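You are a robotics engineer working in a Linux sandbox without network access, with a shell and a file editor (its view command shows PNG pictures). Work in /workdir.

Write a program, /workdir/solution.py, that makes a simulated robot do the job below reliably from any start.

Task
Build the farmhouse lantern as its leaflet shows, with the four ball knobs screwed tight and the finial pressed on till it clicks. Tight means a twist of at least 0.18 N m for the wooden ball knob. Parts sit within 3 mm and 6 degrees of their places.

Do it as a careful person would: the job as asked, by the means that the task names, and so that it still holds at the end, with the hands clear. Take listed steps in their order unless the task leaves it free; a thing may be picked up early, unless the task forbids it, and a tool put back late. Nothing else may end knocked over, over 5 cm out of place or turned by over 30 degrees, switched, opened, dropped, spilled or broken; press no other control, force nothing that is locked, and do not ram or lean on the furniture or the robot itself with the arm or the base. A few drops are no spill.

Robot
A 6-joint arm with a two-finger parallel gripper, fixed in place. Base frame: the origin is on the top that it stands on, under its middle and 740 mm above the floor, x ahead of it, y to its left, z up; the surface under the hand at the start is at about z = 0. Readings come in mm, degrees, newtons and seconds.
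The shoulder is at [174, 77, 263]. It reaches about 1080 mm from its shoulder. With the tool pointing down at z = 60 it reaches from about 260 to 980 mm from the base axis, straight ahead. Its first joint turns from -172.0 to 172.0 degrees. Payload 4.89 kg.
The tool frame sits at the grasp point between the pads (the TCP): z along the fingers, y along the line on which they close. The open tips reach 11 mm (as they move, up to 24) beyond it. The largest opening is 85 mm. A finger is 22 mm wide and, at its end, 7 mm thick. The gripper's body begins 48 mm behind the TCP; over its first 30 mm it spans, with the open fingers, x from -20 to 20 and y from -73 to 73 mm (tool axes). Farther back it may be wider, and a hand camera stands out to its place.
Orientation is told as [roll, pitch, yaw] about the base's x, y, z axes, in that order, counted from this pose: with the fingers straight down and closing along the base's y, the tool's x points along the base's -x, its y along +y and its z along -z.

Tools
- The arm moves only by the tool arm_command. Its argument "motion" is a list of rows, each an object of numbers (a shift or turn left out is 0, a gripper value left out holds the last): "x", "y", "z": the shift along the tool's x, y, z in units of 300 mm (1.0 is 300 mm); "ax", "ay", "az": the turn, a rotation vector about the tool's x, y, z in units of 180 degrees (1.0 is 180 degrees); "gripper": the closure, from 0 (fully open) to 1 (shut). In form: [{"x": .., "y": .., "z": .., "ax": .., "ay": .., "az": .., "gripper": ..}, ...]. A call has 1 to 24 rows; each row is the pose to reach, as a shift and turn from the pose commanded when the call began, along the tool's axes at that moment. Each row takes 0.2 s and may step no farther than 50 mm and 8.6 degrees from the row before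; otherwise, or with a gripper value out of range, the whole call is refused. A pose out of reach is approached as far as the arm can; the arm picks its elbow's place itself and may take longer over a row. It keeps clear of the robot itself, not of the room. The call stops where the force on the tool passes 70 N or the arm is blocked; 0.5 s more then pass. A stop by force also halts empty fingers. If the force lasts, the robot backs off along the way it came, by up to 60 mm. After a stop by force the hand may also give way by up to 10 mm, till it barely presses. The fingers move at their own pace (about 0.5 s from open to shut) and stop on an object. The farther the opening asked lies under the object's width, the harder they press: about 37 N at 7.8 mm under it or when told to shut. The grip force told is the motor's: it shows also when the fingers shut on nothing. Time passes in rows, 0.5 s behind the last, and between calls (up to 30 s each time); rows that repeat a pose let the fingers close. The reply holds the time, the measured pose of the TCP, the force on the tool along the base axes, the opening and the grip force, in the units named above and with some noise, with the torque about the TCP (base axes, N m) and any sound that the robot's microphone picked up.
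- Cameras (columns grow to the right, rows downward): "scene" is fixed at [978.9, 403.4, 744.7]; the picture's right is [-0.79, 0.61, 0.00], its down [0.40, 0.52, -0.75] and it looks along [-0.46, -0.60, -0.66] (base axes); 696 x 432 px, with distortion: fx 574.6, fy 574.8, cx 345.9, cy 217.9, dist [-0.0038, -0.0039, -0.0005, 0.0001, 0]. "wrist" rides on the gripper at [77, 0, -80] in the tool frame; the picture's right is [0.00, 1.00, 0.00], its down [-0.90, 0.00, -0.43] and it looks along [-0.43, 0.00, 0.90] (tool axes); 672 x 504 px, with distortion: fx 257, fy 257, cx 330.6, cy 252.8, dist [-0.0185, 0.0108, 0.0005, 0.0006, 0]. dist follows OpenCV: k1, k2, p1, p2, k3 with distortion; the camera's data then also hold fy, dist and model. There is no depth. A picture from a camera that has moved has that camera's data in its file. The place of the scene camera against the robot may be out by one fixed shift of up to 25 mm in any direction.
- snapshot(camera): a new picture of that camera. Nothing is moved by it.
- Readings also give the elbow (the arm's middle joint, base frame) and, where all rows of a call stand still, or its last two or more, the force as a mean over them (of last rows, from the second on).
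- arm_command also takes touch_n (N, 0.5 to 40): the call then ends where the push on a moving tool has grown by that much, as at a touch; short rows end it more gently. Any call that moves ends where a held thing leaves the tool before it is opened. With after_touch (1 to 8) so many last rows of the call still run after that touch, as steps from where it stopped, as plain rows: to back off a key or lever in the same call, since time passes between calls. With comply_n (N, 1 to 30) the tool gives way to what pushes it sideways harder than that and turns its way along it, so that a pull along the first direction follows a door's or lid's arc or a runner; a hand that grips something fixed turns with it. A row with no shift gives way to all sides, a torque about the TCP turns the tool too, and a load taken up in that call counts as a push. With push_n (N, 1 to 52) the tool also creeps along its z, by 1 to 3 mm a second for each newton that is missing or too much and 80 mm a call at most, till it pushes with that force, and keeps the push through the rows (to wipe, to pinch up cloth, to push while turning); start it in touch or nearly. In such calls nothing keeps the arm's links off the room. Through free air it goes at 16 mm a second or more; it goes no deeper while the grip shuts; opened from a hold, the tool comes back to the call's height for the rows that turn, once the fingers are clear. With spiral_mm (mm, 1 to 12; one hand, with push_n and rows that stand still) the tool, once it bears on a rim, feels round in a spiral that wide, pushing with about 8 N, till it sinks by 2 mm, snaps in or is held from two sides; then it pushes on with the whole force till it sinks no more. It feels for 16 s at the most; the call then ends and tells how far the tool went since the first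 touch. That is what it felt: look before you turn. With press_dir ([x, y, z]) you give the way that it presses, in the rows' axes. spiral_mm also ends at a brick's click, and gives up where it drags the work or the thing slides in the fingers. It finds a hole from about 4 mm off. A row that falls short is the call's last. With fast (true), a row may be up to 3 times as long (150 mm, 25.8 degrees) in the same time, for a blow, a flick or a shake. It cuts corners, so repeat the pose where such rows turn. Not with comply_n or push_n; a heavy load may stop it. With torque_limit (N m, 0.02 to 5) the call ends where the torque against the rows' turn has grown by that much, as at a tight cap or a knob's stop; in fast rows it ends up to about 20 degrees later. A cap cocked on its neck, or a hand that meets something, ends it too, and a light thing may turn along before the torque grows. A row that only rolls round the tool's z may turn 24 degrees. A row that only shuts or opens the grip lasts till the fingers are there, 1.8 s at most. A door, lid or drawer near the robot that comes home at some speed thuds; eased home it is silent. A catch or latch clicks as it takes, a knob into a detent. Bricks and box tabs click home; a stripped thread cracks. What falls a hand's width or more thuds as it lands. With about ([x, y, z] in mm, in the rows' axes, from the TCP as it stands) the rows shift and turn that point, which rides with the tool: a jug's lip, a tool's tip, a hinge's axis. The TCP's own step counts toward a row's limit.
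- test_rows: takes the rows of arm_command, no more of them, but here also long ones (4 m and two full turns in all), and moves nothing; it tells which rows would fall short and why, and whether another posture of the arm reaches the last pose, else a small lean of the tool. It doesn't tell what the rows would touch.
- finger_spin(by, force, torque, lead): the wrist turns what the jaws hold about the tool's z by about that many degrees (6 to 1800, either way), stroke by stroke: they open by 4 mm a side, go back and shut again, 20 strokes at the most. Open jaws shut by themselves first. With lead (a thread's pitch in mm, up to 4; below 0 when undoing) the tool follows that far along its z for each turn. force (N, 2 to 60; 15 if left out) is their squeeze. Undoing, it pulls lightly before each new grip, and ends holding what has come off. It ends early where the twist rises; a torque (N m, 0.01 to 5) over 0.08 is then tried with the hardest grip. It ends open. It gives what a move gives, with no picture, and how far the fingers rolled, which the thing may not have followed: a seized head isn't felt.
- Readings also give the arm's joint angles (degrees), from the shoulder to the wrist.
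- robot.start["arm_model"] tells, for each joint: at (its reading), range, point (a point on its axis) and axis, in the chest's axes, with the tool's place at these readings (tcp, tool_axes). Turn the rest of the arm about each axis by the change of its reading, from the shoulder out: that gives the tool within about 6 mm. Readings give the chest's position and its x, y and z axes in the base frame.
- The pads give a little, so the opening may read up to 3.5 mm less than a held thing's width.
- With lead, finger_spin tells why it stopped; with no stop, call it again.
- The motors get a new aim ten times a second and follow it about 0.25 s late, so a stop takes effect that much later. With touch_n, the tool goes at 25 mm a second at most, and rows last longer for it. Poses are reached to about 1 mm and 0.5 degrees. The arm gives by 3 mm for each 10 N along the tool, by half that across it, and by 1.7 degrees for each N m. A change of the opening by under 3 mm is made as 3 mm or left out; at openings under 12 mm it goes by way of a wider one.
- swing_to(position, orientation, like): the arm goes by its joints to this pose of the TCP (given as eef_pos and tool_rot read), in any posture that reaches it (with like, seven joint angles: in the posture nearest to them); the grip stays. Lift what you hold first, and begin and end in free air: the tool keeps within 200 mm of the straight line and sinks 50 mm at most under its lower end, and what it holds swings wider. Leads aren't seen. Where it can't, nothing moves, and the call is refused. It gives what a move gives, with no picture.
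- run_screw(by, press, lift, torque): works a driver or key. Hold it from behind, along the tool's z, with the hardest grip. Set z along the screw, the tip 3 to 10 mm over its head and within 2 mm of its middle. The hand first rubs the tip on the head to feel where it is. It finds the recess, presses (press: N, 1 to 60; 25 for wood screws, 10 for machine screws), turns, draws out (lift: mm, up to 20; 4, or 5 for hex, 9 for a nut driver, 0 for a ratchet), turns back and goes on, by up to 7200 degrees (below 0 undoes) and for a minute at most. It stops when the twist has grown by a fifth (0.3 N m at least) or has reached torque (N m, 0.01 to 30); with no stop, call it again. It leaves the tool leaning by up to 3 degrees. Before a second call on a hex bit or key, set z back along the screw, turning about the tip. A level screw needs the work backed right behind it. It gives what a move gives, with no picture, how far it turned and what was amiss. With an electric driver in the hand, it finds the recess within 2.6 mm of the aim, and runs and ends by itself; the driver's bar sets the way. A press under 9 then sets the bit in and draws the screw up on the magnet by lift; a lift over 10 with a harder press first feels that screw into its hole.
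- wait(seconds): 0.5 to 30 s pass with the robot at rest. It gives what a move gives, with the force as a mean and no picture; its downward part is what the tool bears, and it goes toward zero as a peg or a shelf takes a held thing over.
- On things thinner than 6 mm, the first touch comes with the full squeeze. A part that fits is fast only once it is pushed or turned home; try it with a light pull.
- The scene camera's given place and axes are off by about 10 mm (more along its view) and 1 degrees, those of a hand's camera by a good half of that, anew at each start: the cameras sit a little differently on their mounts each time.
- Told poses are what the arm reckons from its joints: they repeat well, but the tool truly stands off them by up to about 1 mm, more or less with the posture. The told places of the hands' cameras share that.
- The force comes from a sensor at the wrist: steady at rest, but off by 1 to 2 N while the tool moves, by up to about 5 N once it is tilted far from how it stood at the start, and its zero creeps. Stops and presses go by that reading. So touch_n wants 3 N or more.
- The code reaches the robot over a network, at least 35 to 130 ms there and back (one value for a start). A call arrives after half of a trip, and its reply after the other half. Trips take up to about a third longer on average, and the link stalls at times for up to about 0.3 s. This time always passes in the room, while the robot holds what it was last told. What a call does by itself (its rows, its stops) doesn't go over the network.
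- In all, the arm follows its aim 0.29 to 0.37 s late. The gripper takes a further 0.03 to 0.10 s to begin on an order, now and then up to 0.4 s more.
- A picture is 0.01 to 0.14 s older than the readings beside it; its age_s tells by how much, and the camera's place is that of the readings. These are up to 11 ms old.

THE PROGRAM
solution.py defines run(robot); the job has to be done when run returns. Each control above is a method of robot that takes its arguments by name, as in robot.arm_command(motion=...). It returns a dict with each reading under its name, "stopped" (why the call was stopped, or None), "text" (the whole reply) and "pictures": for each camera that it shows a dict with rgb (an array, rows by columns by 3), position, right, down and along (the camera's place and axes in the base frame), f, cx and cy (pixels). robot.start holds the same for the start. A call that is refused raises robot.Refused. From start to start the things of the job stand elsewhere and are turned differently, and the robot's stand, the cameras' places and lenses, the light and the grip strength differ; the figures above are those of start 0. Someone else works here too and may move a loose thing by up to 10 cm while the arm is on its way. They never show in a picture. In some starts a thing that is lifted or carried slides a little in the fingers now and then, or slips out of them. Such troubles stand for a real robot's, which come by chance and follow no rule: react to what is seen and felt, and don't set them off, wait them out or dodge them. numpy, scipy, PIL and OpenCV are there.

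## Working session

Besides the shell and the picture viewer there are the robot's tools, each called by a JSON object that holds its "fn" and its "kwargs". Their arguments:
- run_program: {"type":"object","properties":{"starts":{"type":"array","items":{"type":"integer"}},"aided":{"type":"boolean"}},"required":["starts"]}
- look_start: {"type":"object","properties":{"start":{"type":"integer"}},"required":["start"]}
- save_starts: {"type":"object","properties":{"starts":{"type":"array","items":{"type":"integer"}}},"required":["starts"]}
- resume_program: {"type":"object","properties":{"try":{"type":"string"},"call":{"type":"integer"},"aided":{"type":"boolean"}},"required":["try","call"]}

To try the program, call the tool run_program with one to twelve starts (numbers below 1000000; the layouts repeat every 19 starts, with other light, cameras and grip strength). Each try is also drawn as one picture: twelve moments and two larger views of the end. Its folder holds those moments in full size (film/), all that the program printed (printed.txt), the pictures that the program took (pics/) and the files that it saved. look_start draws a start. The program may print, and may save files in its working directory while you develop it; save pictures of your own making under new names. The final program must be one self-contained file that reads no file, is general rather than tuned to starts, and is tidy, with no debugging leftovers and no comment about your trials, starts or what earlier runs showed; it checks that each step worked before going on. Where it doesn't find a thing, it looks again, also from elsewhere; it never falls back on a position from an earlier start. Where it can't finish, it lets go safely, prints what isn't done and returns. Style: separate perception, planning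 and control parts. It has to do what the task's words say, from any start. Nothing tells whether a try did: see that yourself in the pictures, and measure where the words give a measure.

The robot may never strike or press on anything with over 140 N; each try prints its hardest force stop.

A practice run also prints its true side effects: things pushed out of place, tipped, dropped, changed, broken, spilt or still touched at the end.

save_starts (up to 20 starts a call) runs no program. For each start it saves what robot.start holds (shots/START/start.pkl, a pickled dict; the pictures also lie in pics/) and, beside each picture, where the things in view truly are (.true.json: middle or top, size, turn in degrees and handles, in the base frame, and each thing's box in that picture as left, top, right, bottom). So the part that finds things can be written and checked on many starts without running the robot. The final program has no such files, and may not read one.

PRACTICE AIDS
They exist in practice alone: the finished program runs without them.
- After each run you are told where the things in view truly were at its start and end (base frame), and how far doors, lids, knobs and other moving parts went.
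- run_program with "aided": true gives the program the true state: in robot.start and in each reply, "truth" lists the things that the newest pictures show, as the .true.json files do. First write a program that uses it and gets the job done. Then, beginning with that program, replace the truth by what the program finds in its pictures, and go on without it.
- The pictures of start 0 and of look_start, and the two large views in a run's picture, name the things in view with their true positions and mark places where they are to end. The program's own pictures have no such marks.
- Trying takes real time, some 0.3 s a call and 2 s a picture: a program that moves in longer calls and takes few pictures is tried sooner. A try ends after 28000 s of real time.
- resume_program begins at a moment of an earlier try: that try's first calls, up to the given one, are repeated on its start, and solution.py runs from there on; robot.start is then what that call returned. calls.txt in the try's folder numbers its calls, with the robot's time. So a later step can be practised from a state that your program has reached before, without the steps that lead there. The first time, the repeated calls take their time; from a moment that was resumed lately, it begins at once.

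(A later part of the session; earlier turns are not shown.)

View /workdir/runs/033_start110/film.png

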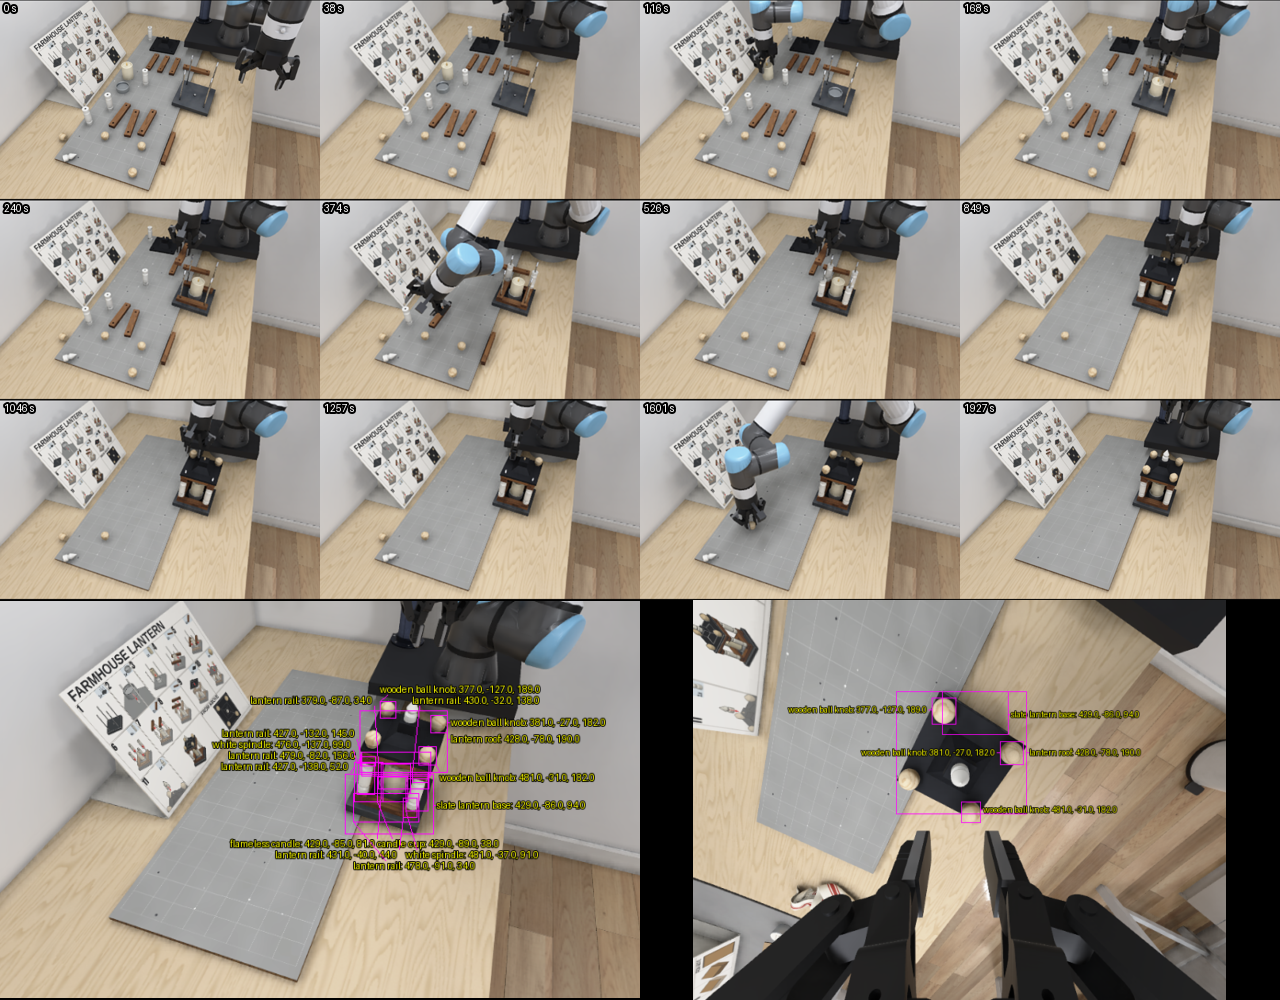

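```bash
cd /workdir; cat src/00_head.py src/10_shapes.py src/11_solids.py src/12_kit.py
```

```text
"""Builds the farmhouse lantern as its leaflet shows.

The file has five parts: geometry, the kit's shapes, perception, planning and control; the job itself comes last.
Lengths are in mm, angles in degrees, forces in newtons.
"""
import contextlib
import copy
import functools
import itertools
import re
from dataclasses import dataclass, replace

import cv2
import numpy as np
from numpy.linalg import inv
from scipy import ndimage
from scipy.optimize import least_squares
from scipy.spatial import ConvexHull, cKDTree
from scipy.spatial.transform import Rotation


class Trouble(Exception):
    """A step did not go as planned."""


class Slipped(Trouble):
    """The held part has left the fingers."""


class Blocked(Trouble):
    """The arm did not get to its goal."""


class OutOfReach(Trouble):
    """The robot can't take a planned pose; it has not moved."""


# ======================================================================================================================
# Geometry: poses are 4 x 4 matrices
# ======================================================================================================================

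EX, EY, EZ = np.eye(3)
FINGERS_DOWN = np.diag([-1.0, 1.0, -1.0])


def unit(v):
    v = np.asarray(v, float)
    return v / np.maximum(np.linalg.norm(v, axis=-1, keepdims=True), 1e-9)


def spin(axis, degrees=1.0):
    return cv2.Rodrigues(np.radians(np.asarray(axis, float) * degrees))[0]


def turn_of(rot):
    return Rotation.from_matrix(rot[:3, :3]).as_rotvec(degrees=True)


def pose(place=(0, 0, 0), rot=None):
    out = np.eye(4)
    out[:3, 3] = place
    if rot is not None:
        out[:3, :3] = rot
    return out


def about(pivot, rot):
    return pose(pivot - rot @ pivot, rot)


def apply(frame, points):
    return np.asarray(points, float) @ frame[:3, :3].T + frame[:3, 3]


def shifted(frame, by):
    return pose(frame[:3, 3] + by, frame[:3, :3])


def nudged(frame, step):
    """The frame shifted by step[:3] and turned about its origin by step[3:]."""
    return pose(frame[:3, 3] + step[:3], spin(step[3:]) @ frame[:3, :3])


def angle_between(a, b):
    return float(np.degrees(np.arccos(np.clip(unit(a) @ unit(b), -1, 1))))


def align(a, b):
    """The least rotation that takes direction a to direction b."""
    axis = np.cross(a, b)
    if np.linalg.norm(axis) < 1e-9:
        axis = np.cross(a, EX if abs(unit(a)[0]) < 0.9 else EY)
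    return spin(unit(axis), angle_between(a, b))


def heading(v):
    return float(np.degrees(np.arctan2(v[1], v[0])))


def level(degrees):
    return spin(EZ, degrees)[:, 0]


def wrap(degrees):
    return (degrees + 180.0) % 360.0 - 180.0


def hand_down(yaw, lean=0.0):
    """The hand's attitude with the camera looking towards yaw; a positive lean points the fingers back from there."""
    return spin(EZ, yaw) @ spin(EY, lean) @ FINGERS_DOWN


def hand_yaw(frame):
    return heading(frame[:3, 1]) - 90.0


def box_corners(low, high):
    return np.array(list(itertools.product(*zip(low, high))), float)


# ======================================================================================================================
# Shapes of the hand and of the kit
# ======================================================================================================================

CAMERA_PLACE = (77.0, 0.0, -80.0)
FULL_OPENING = 85.3


def tip_reach(opening):
    """How far the finger tips stand out beyond the TCP."""
    return np.sqrt(57.0 ** 2 - (opening / 2 - 4.5) ** 2) - 32.0


def finger_blocks(opening):
    """Corner points of convex blocks that hold the fingers and the palm, in the tool's frame."""
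    inner, tip = opening / 2, tip_reach(opening)
    knuckle = np.interp(opening, [0, 25, 85], [-68, -72, -95])
    outlines = [(11.5, [(inner, tip), (inner + 8, tip), (inner + 12, tip - 8), (inner + 13, tip - 39), (inner, tip - 39)]),
                (15.0, [(inner, tip - 38), (inner + 14, tip - 37), (inner + 33, tip - 47), (inner + 30, tip - 58),
                        (inner, tip - 58)]),
                (20.0, [(inner, tip - 55), (inner + 14, tip - 50), (20, -90), (5, -85)]),
                (15.0, [(inner + 16, tip - 50), (inner + 33, tip - 47), (71, knuckle), (50, knuckle)])]
    blocks = [np.array([(x, side * y, z) for y, z in outline for x in (-half, half)])
              for half, outline in outlines for side in (-1, 1)]
    blocks.append(np.vstack([box_corners((-16, -20, -48), (16, 20, -56)), box_corners((-21, -42, -75), (21, 42, -95))]))
    return blocks


@functools.lru_cache(maxsize=None)
def hand_hulls(opening):
    """The whole hand as convex hulls: their corners, and the planes of each."""
    body = [(39 * np.cos(angle), 39 * np.sin(angle), z) for angle in np.radians(range(0, 360, 30)) for z in (-95, -170)]
    blocks = finger_blocks(opening) + [np.array(body), box_corners((-57, -19, -131), (-30, 19, -82)),
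                                       np.vstack([box_corners((63, -23, -121), (100, 23, -82)),
                                                  box_corners((30, -23, -135), (38, 23, -120))])]
    return np.vstack(blocks), [np.unique(ConvexHull(block).equations.round(4), axis=0) for block in blocks]


class Lathe:
    """A turned solid about an upright axis; its profile (radius, height) runs from the foot's middle to the top's."""

    def __init__(self, profile, at=(0.0, 0.0), spacing=2.0):
        self.profile = np.array(profile, float)
        self.at = np.array([*at, 0.0])
        self.spacing = spacing
        self.runs = np.diff(self.profile, axis=0)
        self.normals = unit(self.runs)[:, ::-1] * (1, -1)

    def distance(self, points):
        local = points - self.at
        flat = np.stack([np.hypot(local[..., 0], local[..., 1]), local[..., 2]], -1)[..., None, :] - self.profile[:-1]
        share = np.clip((flat * self.runs).sum(-1) / (self.runs ** 2).sum(-1), 0, 1)
        gap = np.linalg.norm(flat - share[..., None] * self.runs, axis=-1).min(-1)
        rise = flat[..., 1] / np.where(self.runs[:, 1] == 0, 1e-9, self.runs[:, 1])
        crossings = ((rise >= 0) & (rise < 1) & (flat[..., 0] < rise * self.runs[:, 0])).sum(-1)
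        return np.where(crossings % 2 == 1, -gap, gap)

    def surface(self, spacing):
        rings = [start + run * share for start, run in zip(self.profile, self.runs)
                 for share in np.arange(0, 1, spacing / np.linalg.norm(run))]
        return self.at + [(radius * np.cos(angle), radius * np.sin(angle), height) for radius, height in rings
                          for angle in np.linspace(0, 2 * np.pi, int(6.3 * radius / spacing) + 2)[1:]]

    def edges(self, eye):
        """Points and tangents of the outline and the sharp rims, as seen from the eye."""
        eye = eye - self.at
        reach, bearing = np.hypot(*eye[:2]), np.arctan2(eye[1], eye[0])
        points, tangents = [], []
        for start, run, normal in zip(self.profile, self.runs, self.normals):
            cosine = (start[0] - normal[1] / normal[0] * (eye[2] - start[1])) / reach if abs(normal[0]) > 0.1 else 2.0
            if abs(cosine) < 0.98:
                count = int(np.clip(np.linalg.norm(run) / self.spacing, 1, 30))
                line = start + run * ((np.arange(count) + 0.5) / count)[:, None]
                for angle in bearing + np.arccos(cosine) * np.array([-1, 1]):
                    plane = np.array([[np.cos(angle), np.sin(angle), 0], EZ])
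                    points.append(line @ plane)
                    tangents.append(np.tile(unit(run) @ plane, (count, 1)))
        for (radius, height), below, above in zip(self.profile[1:], self.normals, self.normals[1:]):
            if below[0] * above[1] - below[1] * above[0] <= 0 or radius < 1:
                continue
            angles = np.linspace(0, 2 * np.pi, int(np.clip(6.3 * radius / self.spacing, 12, 48)), endpoint=False)
            out = np.c_[np.cos(angles), np.sin(angles), 0 * angles]
            facing = [n[0] * (out @ eye - radius) + n[1] * (eye[2] - height) > 0 for n in (below, above)]
            shown = facing[0] | facing[1] if below @ above < 0.4 else facing[0] ^ facing[1]
            points.append((radius * out + height * EZ)[shown])
            tangents.append(np.cross(EZ, out)[shown])
        return np.vstack(points) + self.at, np.vstack(tangents)


class Block:
    """A box, or a box that narrows upwards."""

    def __init__(self, foot, low, high, top=None, spacing=4.0):
        signs = np.array([(1, 1), (-1, 1), (-1, -1), (1, -1)]) / 2
        self.corners = np.vstack([np.c_[signs * foot, [low] * 4], np.c_[signs * (top or foot), [high] * 4]])
        faces = [(3, 2, 1, 0), (4, 5, 6, 7)] + [(k, (k + 1) % 4, 4 + (k + 1) % 4, 4 + k) for k in range(4)]
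        self.faces = corners = self.corners[np.array(faces)]
        self.normals = unit(np.cross(corners[:, 1] - corners[:, 0], corners[:, 2] - corners[:, 1]))
        self.offsets = (self.normals * corners[:, 0]).sum(1)
        points, tangents, sides = [], [], []
        for (i, first), (j, second) in itertools.combinations(enumerate(faces), 2):
            shared = sorted(set(first) & set(second))
            if len(shared) == 2:
                a, b = self.corners[shared]
                count = max(int(np.linalg.norm(b - a) / spacing), 1)
                points += list(a + (b - a) * ((np.arange(count) + 0.5) / count)[:, None])
                tangents += [unit(b - a)] * count
                sides += [(i, j)] * count
        self.points, self.tangents, self.sides = np.array(points), np.array(tangents), np.array(sides)

    def distance(self, points):
        beyond = points @ self.normals.T - self.offsets
        return np.linalg.norm(np.maximum(beyond, 0), axis=-1) + np.minimum(beyond.max(-1), 0)

    def surface(self, spacing):
        def count(a, b):
            return int(np.linalg.norm(b - a) / spacing) + 2

        return np.vstack([np.linspace(*np.linspace((a, d), (b, c), count(a, b), axis=1), count(a, d)).reshape(-1, 3)
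                          for a, b, c, d in self.faces])

    def edges(self, eye):
        shown = (self.normals @ eye > self.offsets)[self.sides].any(1)
        return self.points[shown], self.tangents[shown]


class Bore:
    """The mouth of a hole in a level face that looks up (+1) or down (-1)."""

    def __init__(self, place, radius, facing):
        angles = np.linspace(0, 2 * np.pi, 20, endpoint=False)
        out = np.c_[np.cos(angles), np.sin(angles), 0 * angles]
        self.place, self.facing = np.array(place, float), facing
        self.points, self.tangents = self.place + radius * out, np.cross(EZ, out)

    def edges(self, eye):
        count = len(self.points) if unit(eye - self.place)[2] * self.facing > 0.25 else 0
        return self.points[:count], self.tangents[:count]


@dataclass(eq=False)
class Shape:
    name: str
    solids: list
    bores: list
    height: float
    radius: float
    tone: tuple               # as View.tones gives it
    contrast: float = 0.04    # an edge of this strength counts half

    def surface(self):
        return np.vstack([solid.surface(4.0) for solid in self.solids])

    def resembles(self, tones):
        return np.nan_to_num(np.exp(-0.5 * (((tones - self.tone) / (0.35, 0.07, 0.07)) ** 2).sum(-1)))

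    def distance(self, points):
        return np.min([solid.distance(points) for solid in self.solids], axis=0)

    def edges(self, eye):
        points, tangents = zip(*(piece.edges(eye) for piece in self.solids + self.bores))
        return np.vstack(points), np.vstack(tangents)


class Assembly(Shape):
    """Parts that are joined, taken as one shape."""

    def __init__(self, parts):
        self.surface = np.vstack([part.surface for part in parts])
        super().__init__("assembly", parts, [], self.surface[:, 2].max(), parts[0].shape.radius, parts[0].shape.tone)

    def resembles(self, tones):
        return 1.0

    def distance(self, points):
        return np.min([part.distance(points, 1.0) for part in self.solids], axis=0)

    def edges(self, eye):
        return tuple(array[::1 + len(self.solids) // 5] for array in super().edges(eye))


@dataclass(eq=False)
class Part:
    """A shape at a pose; the shape's origin is the middle of its foot."""
    shape: Shape
    pose: np.ndarray
    score: float = 0.0

    @property
    def axis(self):
        return self.pose[:3, 2]

    @property
    def middle(self):
        return self.at(self.shape.height / 2)

    @property
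    def tilt(self):
        return angle_between(self.axis, EZ)

    @property
    def surface(self):
        return apply(self.pose, self.shape.surface)

    def at(self, height, x=0.0, y=0.0):
        return apply(self.pose, (x, y, height))

    def edges(self, eye):
        points, tangents = self.shape.edges(apply(inv(self.pose), eye))
        return apply(self.pose, points), tangents @ self.pose[:3, :3].T

    def moved(self, frame):
        return Part(self.shape, frame @ self.pose, self.score)

    def turned(self, rot, pivot):
        return self.moved(about(pivot, rot))

    def distance(self, points, exact=40.0):
        """Distance from the part's surface; beyond the exact range it may be told too small."""
        local = apply(inv(self.pose), points)
        out = np.maximum(np.hypot(local[..., 0], local[..., 1]) - self.shape.radius,
                         np.maximum(-local[..., 2], local[..., 2] - self.shape.height))
        near = out < exact
        if near.any():
            out[near] = self.shape.distance(local[near])
        return out


def resting(shape, rot, place):
    """A part so turned, with its middle over a place and its lowest point at the place's height."""
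    frame = pose(-rot[:, 2] * shape.height / 2 * (1, 1, 0), rot)
    return Part(shape, shifted(frame, place - apply(frame, shape.surface)[:, 2].min() * EZ))


ROD_OFFSET, ROD_TOP, SLAB_TOP, STUD_TOP, BORE = 50.0, 178.0, 22.0, 29.0, 3.65
LEDGE = 158.0                 # where the thinner, threaded end of a rod begins
CUP_FLOOR, ROOF_PLATE, ROOF_SEAT = 12.5, 8.0, 48.0
ROD_PLACES = [(x * ROD_OFFSET, y * ROD_OFFSET) for x, y in ((1, 1), (-1, 1), (-1, -1), (1, -1))]

BASE = Shape("base",
             [Block((149.7, 149.7), 4, SLAB_TOP, spacing=5),
              Lathe([(0, SLAB_TOP), (3.9, SLAB_TOP), (3.9, STUD_TOP - 1), (2.9, STUD_TOP), (0, STUD_TOP)])]
             + [Lathe([(0, SLAB_TOP), (2.8, SLAB_TOP), (2.8, ROD_TOP - 1), (2, ROD_TOP), (0, ROD_TOP)], at, 4)
                for at in ROD_PLACES], [], ROD_TOP, 107, (-0.5, -0.02, -0.05))
CUP = Shape("cup", [Lathe([(0, 0), (28.8, 0), (28.8, 21.5), (25.7, 21.5), (25.7, CUP_FLOOR), (0, CUP_FLOOR)])],
            [Bore((0, 0, CUP_FLOOR), 25.5, 1)], 22, 30, (0.1, -0.02, -0.03))
CANDLE = Shape("candle", [Lathe([(0, 0), (24.9, 0), (24.9, 69.6), (20.2, 69.6), (19, 66), (0, 66)], spacing=3),
                          Lathe([(0, 66), (1.5, 68), (3.3, 73), (0, 84)])], [], 84, 25, (0.25, 0.03, 0.09))
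RAIL = Shape("rail", [Block((127.8, 23.8), 0, 13.9)],
             [Bore((x, 0, z), BORE, up) for x in (-ROD_OFFSET, ROD_OFFSET) for z, up in ((0, -1), (13.9, 1))],
             14, 66, (-0.4, 0.27, 0.27))
SPINDLE = Shape("spindle",
                [Lathe([(0, 0), (12, 0), (12, 12), (9.5, 15), (12, 20), (12, 60), (9.5, 65), (12, 68), (12, 80), (0, 80)])],
                [Bore((0, 0, 0), 3.45, -1), Bore((0, 0, 80), 3.45, 1)], 80, 12, (0.25, 0.0, 0.0))
ROOF = Shape("roof",
             [Block((133.8, 133.8), 0, ROOF_PLATE), Block((70, 70), ROOF_PLATE, 26, (32, 32), spacing=9),
              Block((32, 32), 26, ROOF_SEAT), Lathe([(0, ROOF_SEAT), (2.8, ROOF_SEAT), (2.8, 55), (2, 56), (0, 56)])],
             [Bore((*at, ROOF_PLATE), BORE, 1) for at in ROD_PLACES], 56, 95, (-1.4, -0.02, -0.06))
KNOB = Shape("knob", [Lathe([(0, 0), (9.9, 0), (9.9, 2.5), (13.9, 8), (13.9, 20.3), (9.2, 25.9), (5.6, 29.5), (0, 29.5)])],
             [Bore((0, 0, 0), 3.15, -1)], 30, 14, (0.1, 0.1, 0.17), contrast=0.02)
FINIAL = Shape("finial", [Lathe([(0, 0), (11, 0), (11, 12), (7, 16), (10.5, 22.5), (9.7, 25.5), (0.5, 42.4), (0, 42.4)])],
               [Bore((0, 0, 0), 3.1, -1)], 42, 11, (0.25, 0.0, 0.0))
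KIT = {BASE: 1, ROOF: 1, RAIL: 8, CANDLE: 1, CUP: 1, SPINDLE: 4, FINIAL: 1, KNOB: 4}

FLOORS = (0.0, 9.0)               # the table's top and the mat's
TABLE_TONE = (0.04, 0.10, 0.165)


@dataclass(eq=False)
class Rest:
    """A way in which a shape can lie on a level floor."""
    shape: Shape
    roll: float               # about the shape's x axis, from upright
    lift: float               # of its middle over the floor
    mark: float               # height of its plainest outline
    width: float              # of its narrow side, seen from above
    yaws: tuple = (0,)

    def part(self, place, floor, yaw):
        rot = spin(EZ, yaw) @ spin(EX, self.roll)
        return Part(self.shape, pose(np.array([*place, floor + self.lift]) - rot[:, 2] * self.shape.height / 2, rot))


RESTS = [Rest(BASE, 0, 89, SLAB_TOP, 150, range(0, 90, 3)),
         Rest(ROOF, 0, 28, ROOF_PLATE, 134, range(0, 90, 3)),
         Rest(RAIL, 0, 7, 14, 24, range(0, 180, 4)),
         Rest(RAIL, 90, 12, 24, 14, range(0, 180, 4)),
         Rest(CANDLE, 0, 42, 70, 50),
         Rest(CANDLE, 90, 25, 25, 50, range(0, 360, 12)),
         Rest(CUP, 0, 11, 21, 58),
         Rest(SPINDLE, 0, 40, 80, 24),
         Rest(SPINDLE, 90, 12, 12, 24, range(0, 180, 9)),
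         Rest(FINIAL, 90, 11, 11, 22, range(0, 360, 15)),
         Rest(FINIAL, 0, 21, 12, 22),
         Rest(KNOB, 0, 15, 14, 28),
         Rest(KNOB, 90, 14, 14, 28, range(0, 360, 30))]


@dataclass
class Grip:
    """How a part is taken."""
    width: float
    tips: float               # height of the finger tips over its foot, when it stands
    turns: range              # the hand's possible turns about its axis
    waist: float = None       # where along its axis it is taken, when it lies


ROUND = range(0, 360, 15)
GRIPS = {CUP: Grip(57.6, 6, ROUND, 14), CANDLE: Grip(50, 44, ROUND, 40), SPINDLE: Grip(24, 63, ROUND, 45),
         KNOB: Grip(28, 10, ROUND, 16), FINIAL: Grip(22, 4, ROUND, 13.5),
         RAIL: Grip(24, 3, range(0, 360, 180)), ROOF: Grip(32, 29, range(0, 360, 90))}


@dataclass
class Step:
    """One part of the lantern, with its seat in the base's frame."""
    shape: Shape
    seat: np.ndarray
    entry: float              # height of its foot where it meets what guides it
    view_from: tuple          # where it is held, from there and in the hand's axes, to look at both

    @property
    def rise(self):
        return self.entry - self.seat[2, 3]

    @property
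    def pin(self):
        """For a part that goes on the roof: the pin that takes it, in the base's frame."""
        profile = [(0, 0), (2.8, 0), (2.8, self.rise - 1), (2, self.rise), (0, self.rise)]
        return Part(Shape("pin", [Lathe(profile, spacing=1.0)], [], self.rise, 3, BASE.tone), self.seat)


def leaflet_steps():
    def rails(height, turn):
        return [Step(RAIL, pose(rot=spin(EZ, turn)) @ pose((0, side * ROD_OFFSET, height)), ROD_TOP, (0, 28, -22))
                for side in (1, -1)]

    spindles = SLAB_TOP + 2 * RAIL.height
    upper = spindles + SPINDLE.height
    roof = upper + 2 * RAIL.height
    return [Step(CUP, pose((0, 0, SLAB_TOP)), STUD_TOP, (0, 0, -75)),
            Step(CANDLE, pose((0, 0, SLAB_TOP + CUP_FLOOR)), SLAB_TOP + CUP.height, (0, 0, -55)),
            *rails(SLAB_TOP, 0), *rails(SLAB_TOP + RAIL.height, 90),
            *(Step(SPINDLE, pose((*place, spindles)), ROD_TOP, (0, 0, -45)) for place in ROD_PLACES),
            *rails(upper, 90), *rails(upper + RAIL.height, 0),
            Step(ROOF, pose((0, 0, roof)), ROD_TOP, (-40, 0, -22)),
            *(Step(KNOB, pose((*place, roof + ROOF_PLATE)), ROD_TOP, (0, 0, -32)) for place in ROD_PLACES),
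            Step(FINIAL, pose((0, 0, roof + ROOF_SEAT)), roof + ROOF.height, (0, 0, -28))]
```

```bash
cd /workdir; cat src/20_camera.py src/21_fit.py
```

```text
# ======================================================================================================================
# Perception
# ======================================================================================================================

class Camera:
    """The hand camera: its lens, its place on the hand and its colour cast."""

    def __init__(self, picture, tool):
        self.focal = np.array([picture["f"], picture.get("fy", picture["f"])], float)
        self.centre = np.array([picture["cx"], picture["cy"]], float)
        self.dist = np.array(picture.get("dist", np.zeros(5)), float)
        self.size = np.array(picture["rgb"].shape[1::-1])
        self.told_mount = pose(CAMERA_PLACE, tool[:3, :3].T @ self.told_axes(picture))
        self.mount = self.told_mount
        self.cast = np.zeros(3, np.float32)

    @staticmethod
    def told_axes(picture):
        return Rotation.from_matrix(np.c_[picture["right"], picture["down"], picture["along"]]).as_matrix()

    def pixels(self, local):
        """Pixels of points given in the camera's frame; those out of its field go far outside the picture."""
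        xy = local[..., :2] / np.maximum(local[..., 2:], 1e-3)
        xy = np.clip(xy, -2.5, 2.5)
        x, y = xy[..., 0], xy[..., 1]
        k1, k2, p1, p2, k3 = self.dist
        r2 = x * x + y * y
        gain = 1 + r2 * (k1 + r2 * (k2 + r2 * k3))
        bent = np.stack([x * gain + 2 * p1 * x * y + p2 * (r2 + 2 * x * x),
                         y * gain + p1 * (r2 + 2 * y * y) + 2 * p2 * x * y], -1)
        return bent * self.focal + self.centre

    def rays(self, pixels):
        matrix = np.array([[self.focal[0], 0, self.centre[0]], [0, self.focal[1], self.centre[1]], [0, 0, 1]])
        xy = cv2.undistortPoints(np.asarray(pixels, float).reshape(-1, 1, 2), matrix, self.dist)[:, 0]
        return np.c_[xy, np.ones(len(xy))]


class View:
    """One picture of the hand camera, with the pose of the hand that took it."""

    def __init__(self, camera, picture, place, opening):
        self.camera = camera
        self.rgb = np.ascontiguousarray(picture["rgb"])
        self.tool = pose(place, camera.told_axes(picture) @ camera.told_mount[:3, :3].T)
        self.opening = opening
        self.smooth = cv2.GaussianBlur(self.rgb.astype(np.float32), (0, 0), 0.6)
        self._free = self._tones = None

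    def refresh(self):
        self._free = self._tones = None

    @property
    def frame(self):
        return self.tool @ self.camera.mount

    @property
    def eye(self):
        return self.frame[:3, 3]

    def project(self, points):
        return self.camera.pixels(apply(inv(self.frame), points))

    def rays(self, pixels):
        return unit(self.camera.rays(pixels) @ self.frame[:3, :3].T)

    @property
    def tones(self):
        """Log brightness, redness and yellowness, freed of the colour cast."""
        if self._tones is None:
            log = np.log(self.smooth + 12.0) - self.camera.cast
            r, g, b = log[..., 0], log[..., 1], log[..., 2]
            self._tones = np.dstack([(r + g + b) / 3, r - g, g - b])
        return self._tones

    @property
    def free(self):
        """1 where the picture is not hidden by the hand itself."""
        if self._free is None:
            mask = np.ones(self.rgb.shape[:2], np.uint8)
            for block in finger_blocks(self.opening):
                outline = self.camera.pixels(apply(inv(self.camera.mount), block))
                cv2.fillConvexPoly(mask, cv2.convexHull(np.round(outline).astype(np.int32)), 0)
            mask[[0, -1]] = mask[:, [0, -1]] = 0
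            self._free = cv2.erode(mask, np.ones((5, 5), np.uint8))
        return self._free

    def sample(self, pixels, image=None):
        pixels = np.asarray(pixels, np.float32)
        grid = pixels if pixels.ndim == 3 else pixels[:, None]
        out = cv2.remap(self.tones if image is None else image, grid, None, cv2.INTER_LINEAR)
        return out if pixels.ndim == 3 else out[:, 0]

    def sees(self, pixels):
        return self.sample(pixels, self.free) > 0


def matched_rays(views):
    """Pairs of rays (in the camera's frame) that see the same speck of the room in two views."""
    sift = cv2.SIFT_create(1200, contrastThreshold=0.012, enable_precise_upscale=True)
    found = []
    for view in views:
        mask = cv2.erode(view.free, np.ones((41, 41), np.uint8))
        marks, looks = sift.detectAndCompute(cv2.cvtColor(view.rgb, cv2.COLOR_RGB2GRAY), mask)
        found.append((view.camera.rays([m.pt for m in marks]), looks) if len(marks) > 8 else None)
    matcher, pairs = cv2.BFMatcher(), []
    for i, j in itertools.combinations(range(len(views)), 2):
        if found[i] and found[j]:
            for best, second in matcher.knnMatch(found[i][1], found[j][1], k=2):
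                if best.distance < 0.72 * second.distance:
                    pairs.append((i, j, *found[i][0][best.queryIdx], *found[j][0][best.trainIdx]))
    return np.array(pairs).reshape(-1, 8)


def calibrate(camera, views):
    """Finds where the camera truly sits on the hand; gives the specks that it located on the way."""
    pairs = matched_rays(views)
    tools = np.array([view.tool for view in views])

    def meet(step, pairs):
        frames = tools @ nudged(camera.told_mount, step)
        first, second = frames[pairs[:, 0].astype(int)], frames[pairs[:, 1].astype(int)]
        a = np.einsum("nij,nj->ni", first[:, :3, :3], pairs[:, 2:5])
        b = np.einsum("nij,nj->ni", second[:, :3, :3], pairs[:, 5:8])
        across, apart = np.cross(a, b), second[:, :3, 3] - first[:, :3, 3]
        square = (across ** 2).sum(1) + 1e-12
        far_a = (np.cross(apart, b) * across).sum(1) / square
        far_b = (np.cross(apart, a) * across).sum(1) / square
        miss = (apart * across).sum(1) / np.sqrt(square) / (np.hypot(far_a, far_b) + 1e-6) * camera.focal[0]
        return miss, first[:, :3, 3] + far_a[:, None] * a

    miss, specks = meet(np.zeros(6), pairs)
    pairs = pairs[(abs(miss) < 16) & (specks[:, 2] > -50) & (specks[:, 2] < 280)]
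    if len(pairs) < 60:
        raise Trouble("the hand camera could not be calibrated")
    step = np.zeros(6)
    for scale in (4.0, 1.2, 0.35):
        step = least_squares(lambda s: meet(s, pairs)[0], step, loss="cauchy", f_scale=scale).x
    miss, specks = meet(step, pairs)
    on_table = pairs[(abs(miss) < 0.6) & (abs(specks[:, 2]) < 4.5)]
    step = least_squares(lambda s: np.r_[meet(s, pairs)[0], 0.1 * meet(s, on_table)[1][:, 2]], step,
                         loss="cauchy", f_scale=0.35).x
    camera.mount = nudged(camera.told_mount, step)
    for view in views:
        view.refresh()
    miss, specks = meet(step, pairs)
    return specks[abs(miss) < 0.6]


SIGHT_STEPS = np.r_[2.0, 4, 7, 11, np.arange(16, 200, 7)]


@dataclass
class Evidence:
    """The edges that pictures show next to a part's outline."""
    offsets: np.ndarray       # pixels from the outline, three candidates for each point
    strengths: np.ndarray
    by_part: np.ndarray       # how the outline's points move in the picture when the part is nudged
    by_mount: np.ndarray      # the same for the camera's mount
    source: np.ndarray        # which view each point is from

    def weigh(self, moved, blur):
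        """For each point: how well an edge supports it, and where that edge is."""
        likely = self.strengths * np.exp(-0.5 * ((self.offsets - moved[:, None]) / blur) ** 2)
        total = likely.sum(1)
        return total / (total + 0.15), (likely * self.offsets).sum(1) / (total + 1e-9)

    def score(self, moved):
        """The share of the outline that lies on edges, averaged with that share for its worst level direction."""
        support = (self.strengths * np.exp(-0.5 * ((self.offsets - moved[:, None]) / 0.8) ** 2)).max(1)
        shifts = self.by_part[:, :2]
        shares = np.linalg.eigvals(np.linalg.solve(shifts.T @ shifts + 1e-6 * np.eye(2), shifts.T * support @ shifts))
        return float((support.mean() + shares.real.min()) / 2 * len(support) / (len(support) + 5))


def visible_outline(part, view, others=()):
    eye = view.eye
    points, tangents = part.edges(eye)
    if len(points):
        keep = view.sees(view.project(points))
        points, tangents = points[keep], tangents[keep]
    if len(points):
        towards = unit(eye - points)
        sight = points[:, None] + towards[:, None] * SIGHT_STEPS[:, None]
        keep = abs((towards * tangents).sum(1)) < 0.97
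        keep &= part.distance(sight[:, SIGHT_STEPS < part.shape.height + part.shape.radius], 1).min(1) > -0.35
        for other in others:
            if other is not part:
                keep &= other.distance(sight, 1).min(1) > 0.5
        points, tangents = points[keep], tangents[keep]
    return points, tangents


def gather(part, views, span, others=()):
    """Looks for edges within span pixels of the part's outline."""
    steps = np.arange(-span - 1, span + 1.01, 0.5)
    rows = []
    for index, view in enumerate(views):
        points, tangents = visible_outline(part, view, others)
        if len(points) < 6:
            continue
        pixels = view.project(points)
        slopes = (view.project(points[:, None] + 0.1 * np.eye(3)) - pixels[:, None]) / 0.1
        along = unit(np.einsum("nk,nkj->nj", tangents, slopes))
        across = along[:, ::-1] * (1, -1)
        line = pixels[:, None] + across[:, None] * steps[:, None]
        colour = np.mean([view.sample(line + side * along[:, None], view.smooth) for side in (-1, 0, 1)], axis=0)
        change = (colour[:, 2:] - colour[:, :-2]) / (colour.mean((1, 2), keepdims=True) + 25)
        grey = change.mean(2)
        edge = np.sqrt(grey ** 2 + 1.5 * ((change - grey[..., None]) ** 2).sum(2)) * view.sees(line[:, 1:-1])
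        before, here, after = edge[:, :-2], edge[:, 1:-1], edge[:, 2:]
        peaks = np.where((here > before) & (here >= after) & (before * after > 0), here, 0)
        offsets = steps[2:-2] + 0.25 * (before - after) / np.minimum(before - 2 * here + after, -1e-6)
        best = np.argsort(-peaks, axis=1)[:, :3]
        peaks = np.take_along_axis(peaks, best, 1) ** 2
        shift = np.einsum("nkj,nj->nk", slopes, across)
        turning = np.radians(1.0)
        rows.append((np.clip(np.take_along_axis(offsets, best, 1), -99, 99), peaks / (peaks + part.shape.contrast ** 2),
                     np.c_[shift, np.cross(points - part.pose[:3, 3], shift) * turning],
                     -np.c_[shift @ view.tool[:3, :3], np.cross(points - view.eye, shift) @ view.tool[:3, :3] * turning],
                     np.full(len(points), index)))
    return Evidence(*(np.concatenate(column) for column in zip(*rows))) if rows else None


def stiffness(shift, turn, frame=None):
    """How firmly a fit is held to its first guess, given the guess's doubts along and about the frame's axes."""
    axes = np.kron(np.eye(2), np.eye(3) if frame is None else frame[:3, :3])
    return axes @ np.diag(1 / np.r_[np.broadcast_to(shift, 3), np.broadcast_to(turn, 3)] ** 2) @ axes.T


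def fit(part, views, held_by, spans=(5, 3, 2), others=()):
    """The part, moved till its outline lies on the edges in the views; its score tells how well (0 to 1)."""
    guess, part = part.pose, Part(part.shape, part.pose)
    for span in spans:
        evidence = gather(part, views, span, others)
        if evidence is None:
            return Part(part.shape, guess)
        astray = np.r_[part.pose[:3, 3] - guess[:3, 3], turn_of(part.pose @ inv(guess))]
        step = np.zeros(6)
        for blur in np.geomspace(span / 2, max(span / 6, 0.5), 7):
            weight, offset = evidence.weigh(evidence.by_part @ step, blur)
            weighted = evidence.by_part.T * weight * 0.5
            step = np.linalg.solve(weighted @ evidence.by_part + held_by, weighted @ offset - held_by @ astray)
        part = Part(part.shape, nudged(part.pose, step), evidence.score(evidence.by_part @ step))
    return part


def refine_mount(camera, sightings, others):
    """Improves the camera's calibration from parts that were each fitted in several views: (part, views) pairs."""
    normal, pull = stiffness(1.5, 0.2), np.zeros(6)
    for part, views in sightings:
        evidence = gather(part, views, 2, others)
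        if evidence is not None:
            weight, offset = evidence.weigh(np.zeros(len(evidence.offsets)), 0.6)
            slopes = np.c_[evidence.by_mount, evidence.by_part]
            both, right = slopes.T * weight @ slopes, slopes.T * weight @ offset
            share = both[:6, 6:] @ inv(both[6:, 6:] + stiffness(5.0, 2.0))
            normal += both[:6, :6] - share @ both[6:, :6]
            pull += right[:6] - share @ right[6:]
    camera.mount = nudged(camera.mount, np.linalg.solve(normal, pull))
```

```bash
cd /workdir; cat src/22_search.py src/23_fixtures.py
```

```text
class Chart:
    """The views laid flat on level planes over a region: what lies in such a plane is sharp there."""
    STEP = 1.5

    def __init__(self, views, low, high):
        self.views, self.low = views, np.array(low, float)
        x, y = (np.arange(a, b, self.STEP) for a, b in zip(low, high))
        self.grid = np.dstack(np.meshgrid(x, y))
        self._edges, self._tones = {}, {}

    def cell(self, place):
        column, row = np.round((np.asarray(place)[..., :2] - self.low) / self.STEP).astype(int).T
        return np.clip(row, 0, len(self.grid) - 1), np.clip(column, 0, self.grid.shape[1] - 1)

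    def layers(self, height):
        """For each view: the window of the chart that it sees steeply, its tones there and their weight."""
        for view in self.views:
            reach = 1.25 * (view.eye[2] - height)
            rows, columns = self.cell([view.eye[:2] - reach, view.eye[:2] + reach])
            window = np.s_[rows[0]:rows[1] + 1, columns[0]:columns[1] + 1]
            grid = self.grid[window]
            if min(grid.shape[:2]) > 8:
                points = np.dstack([grid, np.full(grid.shape[:2], height)])
                pixels = view.project(points)
                steepness = unit(view.eye - points)[..., 2]
                seen = cv2.erode(view.sample(pixels, view.free), np.ones((5, 5), np.uint8))
                yield window, view.sample(pixels), (seen * np.maximum(steepness - 0.62, 0) ** 1.5).astype(np.float32)

    def edges(self, height):
        """Edge strength and direction (as a doubled angle), averaged over the views."""
        if height not in self._edges:
            total, weights = np.zeros(self.grid.shape[:2], np.complex64), np.full(self.grid.shape[:2], 0.02, np.float32)
            for window, tones, weight in self.layers(height):
                slope = (cv2.Sobel(tones, -1, 1, 0) + 1j * cv2.Sobel(tones, -1, 0, 1)) / 8
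                doubled = (slope ** 2).sum(2)
                total[window] += weight * doubled / (abs(doubled) + 0.045 ** 2)
                weights[window] += weight
            self._edges[height] = total / weights
        return self._edges[height]

    def tones(self, height):
        """Tones averaged over the views; not a number where nothing was seen."""
        if height not in self._tones:
            total, weights = np.zeros((*self.grid.shape[:2], 3), np.float32), np.zeros((*self.grid.shape[:2], 1), np.float32)
            for window, tones, weight in self.layers(height):
                total[window] += weight[..., None] * tones
                weights[window] += weight[..., None]
            self._tones[height] = total / np.where(weights > 1e-3, weights, np.nan)
        return self._tones[height]

    def matches(self, rest, count):
        """Parts that rest so, at the places where the chart looks most like them."""
        best, which, choices = np.zeros(self.grid.shape[:2], np.float32), np.zeros(self.grid.shape[:2], int), []
        for floor in FLOORS:
            edges = self.edges(5.0 * round((floor + rest.mark) / 5.0))
            for yaw in rest.yaws:
                part = rest.part((0, 0), floor, yaw)
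                stencil = self.stencil(part, floor + rest.mark)
                likeness = cv2.filter2D(edges.real, -1, stencil.real) + cv2.filter2D(edges.imag, -1, stencil.imag)
                which[likeness > best] = len(choices)
                best = np.maximum(best, likeness)
                choices.append((floor, yaw))
        tones = np.nan_to_num(self.tones(5.0 * round((FLOORS[1] + rest.mark) / 5.0)), nan=9.0)
        best *= rest.shape.resembles(cv2.blur(tones, (int(0.5 * rest.width / self.STEP) | 1,) * 2))
        apart = int(rest.width / self.STEP) | 1
        rows, columns = np.nonzero((best == cv2.dilate(best, np.ones((apart, apart)))) & (best > 0.12))
        order = np.argsort(-best[rows, columns])[:count]
        return [rest.part(self.grid[cell], *choices[which[cell]]) for cell in zip(rows[order], columns[order])]

    def stencil(self, part, height):
        """The part's outline near that height as seen from above, drawn the way edges() draws edges."""
        points, tangents = part.edges((30.0, 20.0, 3000.0))
        keep = (abs(points[:, 2] - height) < 9) & (abs(tangents[:, 2]) < 0.7)
        half = int(abs(points[keep, :2]).max() / self.STEP) + 4
        stencil = np.zeros((2 * half + 1, 2 * half + 1), np.complex64)
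        columns, rows = (np.round(points[keep, :2] / self.STEP).astype(int) + half).T
        np.add.at(stencil, (rows, columns), np.exp(2j * np.arctan2(tangents[keep, 0], -tangents[keep, 1])) / keep.sum())
        return ndimage.gaussian_filter(stencil, 0.7)


def balance_colours(camera, views, low, high):
    """Takes the grey mat as the measure of all colours."""
    tones = Chart(views, low, high).tones(FLOORS[1]).reshape(-1, 3)
    tones = tones[np.isfinite(tones[:, 0])]
    warmth = tones[:, 1] + tones[:, 2]
    greys = tones[warmth < np.percentile(warmth, 40)]
    light, red, yellow = np.median(greys[greys[:, 0] > np.median(greys[:, 0]) - 0.15], axis=0)
    camera.cast = camera.cast + np.float32(light + np.array([2 * red + yellow, yellow - red, -red - 2 * yellow]) / 3)
    for view in views:
        view.refresh()


def best_views(part, views, count=5):
    """The views that show the part largest."""
    corners = part.middle + 0.6 * part.shape.radius * np.array([EX, -EX, EY, -EY, 0 * EZ])
    showing = [view for view in views if view.sees(view.project(corners)).sum() >= 4]
    return sorted(showing, key=lambda view: np.linalg.norm(view.eye - part.middle))[:count]


def colour_match(part, views, others=()):
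    """How well the colour inside the part's outline suits its shape (0 to 1)."""
    tones = []
    for view in views:
        points = visible_outline(part, view, others)[0]
        if len(points) >= 6:
            points = (points + points[np.arange(len(points)) * 7 % len(points)]) / 2
            pixels = view.project(points[part.distance(points) < 0.5])
            if len(pixels):
                tones.append(view.sample(pixels)[view.sees(pixels)])
    return float(part.shape.resembles(np.median(np.vstack(tones), axis=0))) if tones else 0.0


def shadow_depth(knob, views):
    """How much darker the floor is close round a knob than a little farther out."""
    ring, depths = np.array([level(way) for way in range(0, 360, 10)]), []
    for view in views:
        near, far = (knob.middle + radius * ring - KNOB.radius * EZ for radius in (14, 30))
        shown = np.linalg.norm(np.cross(unit(near - view.eye), knob.middle - view.eye), axis=1) > KNOB.radius + 1.5
        near, far = view.project(near), view.project(far)
        depths += list((view.sample(far) - view.sample(near))[shown & view.sees(near) & view.sees(far), 0])
    return np.percentile(depths or [0], 35)


def likelihood(part, views, others):
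    """How well a part's colour, and a knob's shadow, bear out its outline (0 to 1)."""
    shadow = np.clip(0.6 + 2.5 * shadow_depth(part, views), 0.6, 1) if part.shape is KNOB else 1
    return shadow * colour_match(part, views, others) ** 0.25


def overlaps(first, second):
    return bool(min(first.distance(second.middle[None])[0] - min(second.shape.radius, 12),
                    second.distance(first.middle[None])[0] - min(first.shape.radius, 12)) < -5
                or np.linalg.norm((first.middle - second.middle)[:2]) < 15)


def tidied(part):
    """The same part in a plainer frame: right way up where both ends are alike; if round, square or with y level."""
    if part.shape in (RAIL, SPINDLE) and part.axis[2] < 0:
        part = Part(part.shape, part.pose @ pose((0, 0, part.shape.height), spin(EX, 180)), part.score)
    if part.shape in GRIPS and GRIPS[part.shape].turns is ROUND:
        square = np.radians(part.tilt) * part.shape.radius < 3.5 and np.radians(part.tilt) * part.shape.height < 8
        rot = np.eye(3) if square else spin(EZ, heading(part.axis)) @ spin(EY, part.tilt)
        part = part.turned(rot @ part.pose[:3, :3].T, part.middle)
    return part


def rocked(part):
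    """Ways in which a roughly fitted part may truly lie, flat or rocked by the mat's edge."""
    along = level(heading(part.pose[:3, 0] if abs(part.pose[2, 0]) < 0.7 else part.axis))
    rocks = [spin(np.cross(EZ, way), side * np.degrees(9 / np.ptp(part.surface @ way)))
             for way in (along, np.cross(EZ, along)) for side in (-1, 1)]
    pivot = np.array([*part.middle[:2], 15.0])
    return [part.turned(rock, pivot).moved(pose(lift * EZ)) for rock in [np.eye(3)] + rocks for lift in (0, -4, 4)]


def knob_fits(knob, views, others):
    """Fits of a knob on each facet on which it can rest, on the table and on the mat."""
    for floor in FLOORS:
        rough = fit(resting(KNOB, np.eye(3), (*knob.middle[:2], floor)), views, stiffness((4, 4, 0.3), 2), (12, 6, 3), others)
        for roll in (0, 90, 132, 180):
            for yaw in range(0, 360, 30 if roll % 180 else 360):
                guess = resting(KNOB, spin(EZ, yaw) @ spin(EY, roll), (*rough.middle[:2], floor))
                yield fit(guess, views, stiffness((3, 3, 0.4), (1.5, 1.5, 8)), (6, 3, 2), others)


def is_grounded(part):
    return FLOORS[0] - 4 < part.surface[:, 2].min() < FLOORS[1] + (7 if part.shape is BASE else 3)


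def examine(part, views, others):
    """The best fit of a part near its last known pose, in views from several sides."""
    if part.shape is KNOB:
        fits = knob_fits(part, views, others)
    else:
        rough = fit(part, views, stiffness(4, 2), (10, 5, 3), others)
        fits = (fit(guess, views, stiffness(4, 5), (6, 3, 2), others) for guess in rocked(rough))
    best = max(fits, key=lambda option: option.score * (1 if is_grounded(option) else 0.7))
    best.score *= likelihood(best, views, others)
    return tidied(best)


def credible(part):
    """Whether the part's fit is good enough to believe in it; a bare wooden knob is faint on a wooden table."""
    return part.score > (0.33 if part.shape is KNOB else 0.45)


def find_parts(views, low, high, wanted, known=()):
    """Searches a region for so many parts of each wanted shape, apart from the known ones."""
    chart, candidates = Chart(views, low, high), []
    for rest in RESTS:
        for guess in chart.matches(rest, wanted[rest.shape] + 3) if wanted.get(rest.shape) else ():
            if not any(overlaps(guess, other) for other in known):
                near = best_views(guess, views)
                part = fit(guess, near, stiffness(5.0, (5.0, 5.0, 8.0)), (6, 4, 2, 2), known)
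                part.score *= likelihood(part, near, known)
                candidates.append(part)
    found = []
    for part in sorted(candidates, key=lambda candidate: -candidate.score):
        if (part.score > 0.3 and sum(other.shape is part.shape for other in found) < wanted[part.shape]
                and not any(overlaps(part, other) for other in found)):
            found.append(part)
    return [tidied(part) for part in found]


def find_base(base, steps, views, others):
    """The base with these steps built on it, as the views show it; it may have rocked or have been moved."""
    lantern = Assembly([Part(BASE, np.eye(4))] + [Part(step.shape, step.seat) for step in steps])

    def fitted(frame):
        rocks = [np.zeros(3)] + [3 * level(way) for way in range(0, 360, 90)]
        return max((fit(Part(lantern, frame).turned(spin(rock), frame[:3, 3]), views, stiffness(5, 4), (12, 7, 4, 2, 2), others)
                    for rock in rocks), key=lambda option: option.score)

    best = fitted(base.pose)
    if best.score < 0.45:
        rim = max([SLAB_TOP] + [step.seat[2, 3] + ROOF_PLATE for step in steps if step.shape is ROOF])
        chart = Chart(views, base.middle[:2] - 240, base.middle[:2] + 240)
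        for match in chart.matches(Rest(lantern, 0, lantern.height / 2, rim, 20, range(0, 90, 3)), 3):
            turn = 90 * round((heading(base.pose[:3, 0]) - heading(match.pose[:3, 0])) / 90)
            best = max(best, fitted(match.pose @ pose(rot=spin(EZ, turn))), key=lambda option: option.score)
    return Part(BASE, best.pose, best.score)


def fit_held_knob(knob, view):
    """A knob's outline does not show how it has swung in the hand, and its grain must not pass for that outline."""
    bold = Part(replace(KNOB, contrast=0.05), view.tool @ knob.pose)
    doubts = stiffness((3, 1, 1.5), (0.7, 0.3, 0.7), view.tool)
    fits = (fit(bold.moved(pose(view.tool[:3, :3] @ (x, 0, z))), [view], doubts) for x in (0, -3, 3) for z in (0, 4, 8))
    best = max(fits, key=lambda option: option.score - 0.01 * np.linalg.norm(option.middle - bold.middle))
    return Part(KNOB, best.pose, best.score)


def fit_held(part, view):
    """A part in the hand (given in the tool's frame) as a view shows it; it may have slid or swung between the pads."""
    if part.shape is KNOB:
        return fit_held_knob(part, view)
    doubts = stiffness((3, 1, 1.5), (0.7, 3, 0.7), view.tool)
    best = fit(part.moved(view.tool), [view], doubts, (14, 7, 4, 2, 2))
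    if best.score < 0.6:
        pads = (0, 0, tip_reach(view.opening) - 8)
        for swing, sink in itertools.product((0, -9, 9, -18, 18), (0, 6)):
            other = fit(part.turned(spin(EY, swing), pads).moved(view.tool @ pose(sink * EZ)), [view], doubts, (14, 7, 4, 2, 2))
            best = other if other.score > best.score + 0.05 else best
    return best


def find_pin(pin, view, others):
    """A pin on the roof, as a view shows it within a few mm of its place."""
    guesses = (pin.moved(pose((x, y, 0))) for x in (0, -2.5, 2.5) for y in (0, -2.5, 2.5))
    return max((fit(guess, [view], stiffness((1.5, 1.5, 0.05), 0.05), (4, 2, 2), others) for guess in guesses),
               key=lambda option: option.score)


def find_threaded(seat, rises, views, others):
    """A part that is on its rods or its pin, at about one of these heights over its seat; None if it is not seen."""
    best = max((fit(seat.moved(pose(rise * seat.axis)), views, stiffness((1, 1, 4), 2, seat.pose), (8, 4, 2, 2), others)
                for rise in rises), key=lambda option: option.score)
    trace("placed %.2f" % best.score, (inv(seat.pose) @ best.pose)[:3, 3], angle_between(best.axis, seat.axis))  #D
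    if views: sketch(views[-1], [best], others, views[:-1])  #D
    return best if best.score > 0.42 and np.linalg.norm(np.cross(best.middle - seat.middle, seat.axis)) < 4 else None


class Fixtures:
    """What stands on the table besides the kit: the mat, the leaflet and any other clutter."""
    CLUTTER_HEIGHT, LEAFLET_HEIGHT = 45.0, 310.0

    def __init__(self, chart, specks, large_parts):
        self.chart = chart
        tones = chart.tones(10.0)
        seen = np.isfinite(tones[..., 0])
        tones = np.nan_to_num(tones)
        floor = np.dstack([chart.grid, np.full(seen.shape, FLOORS[1])])
        for part in large_parts:
            seen &= part.distance(floor) > 15
        self.mat_frame, self.mat_half = self.find_mat(seen & (abs(tones + (0.3, 0, 0)) < (0.45, 0.05, 0.08)).all(2))
        odd = seen & (abs(tones[..., 1:] - TABLE_TONE[1:]) > 0.075).any(2) & (self.inside_mat(floor) < -4)
        odd = cv2.morphologyEx(odd.astype(np.uint8), cv2.MORPH_CLOSE, np.ones((7, 7)))
        self.clutter = cv2.morphologyEx(odd, cv2.MORPH_OPEN, np.ones((31, 31))) > 0
        leaflet = self.find_leaflet(specks)
        tops = floor[::4, ::4][self.clutter[::4, ::4]]
        if len(leaflet):
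            tops = tops[np.linalg.norm(tops[:, None, :2] - leaflet[::7, :2], axis=2).min(1) > 25]
        mat = Block(2 * self.mat_half, 0, FLOORS[1]).surface(4.0)
        self.points = np.vstack([leaflet, apply(self.mat_frame, mat[mat[:, 2] == FLOORS[1]])]
                                + [tops * (1, 1, 0) + z * EZ for z in (20, self.CLUTTER_HEIGHT)])

    def find_mat(self, grey):
        """The rectangle of the large grey patches: its frame and its half sides."""
        labels, _ = ndimage.label(cv2.morphologyEx(grey.astype(np.uint8), cv2.MORPH_OPEN, np.ones((11, 11))))
        cells = self.chart.grid[(labels > 0) & (np.bincount(labels.ravel())[labels] > 8000)]
        bins = np.arange(-1500, 1500, 0.5)

        def profiles(yaw):
            return [ndimage.gaussian_filter1d(np.histogram(along, bins)[0].astype(float), 4)
                    for along in (cells @ spin(EZ, yaw)[:2, :2]).T]

        yaw = max(np.arange(-45, 45, 0.5), key=lambda angle: sum((np.diff(p) ** 2).sum() for p in profiles(angle)))
        limits = np.array([bins[np.flatnonzero(p > 0.15 * p.max())[[0, -1]]] for p in profiles(yaw)])
        return pose(rot=spin(EZ, yaw)) @ pose((*limits.mean(1), 0)), np.diff(limits)[:, 0] / 2

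    def find_leaflet(self, specks):
        """Points on the leaning leaflet, from the plane of the specks on it and from its foot in the chart."""
        specks = specks[(specks[:, 2] > 25) & self.clutter[self.chart.cell(specks)]]
        if len(specks) < 20:
            return np.zeros((0, 3))
        triples = specks[np.random.default_rng(0).integers(len(specks), size=(400, 3))]
        normals = unit(np.cross(triples[:, 1] - triples[:, 0], triples[:, 2] - triples[:, 0]))
        agree = abs(specks @ normals.T - (normals * triples[:, 0]).sum(1)) < 3
        specks = specks[agree[:, np.argmax(agree.sum(0) * (abs(normals[:, 2]) < 0.7) * normals.any(1))]]
        middle = specks.mean(0)
        normal = np.linalg.svd(specks - middle, full_matrices=False)[2][2]
        along = unit(np.cross(EZ, normal))
        up = np.cross(normal, along) / np.cross(normal, along)[2]
        line = middle - up * middle[2] + np.arange(-350, 351, 5.0)[:, None] * along
        covered = self.clutter[self.chart.cell(line + 20 * unit(up * (1, 1, 0)))]
        covered[len(line) // 2] = True
        line = line[max(np.argmax(covered) - 1, 0):len(line) - np.argmax(covered[::-1]) + 1]
        return (line[:, None] + np.arange(0, self.LEAFLET_HEIGHT, 5.0)[:, None] * up).reshape(-1, 3)

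    def inside_mat(self, points):
        return (self.mat_half - abs(apply(inv(self.mat_frame), points)[..., :2])).min(-1)

    def floor(self, points):
        return np.where(self.inside_mat(points) > 0, FLOORS[1], FLOORS[0])
```

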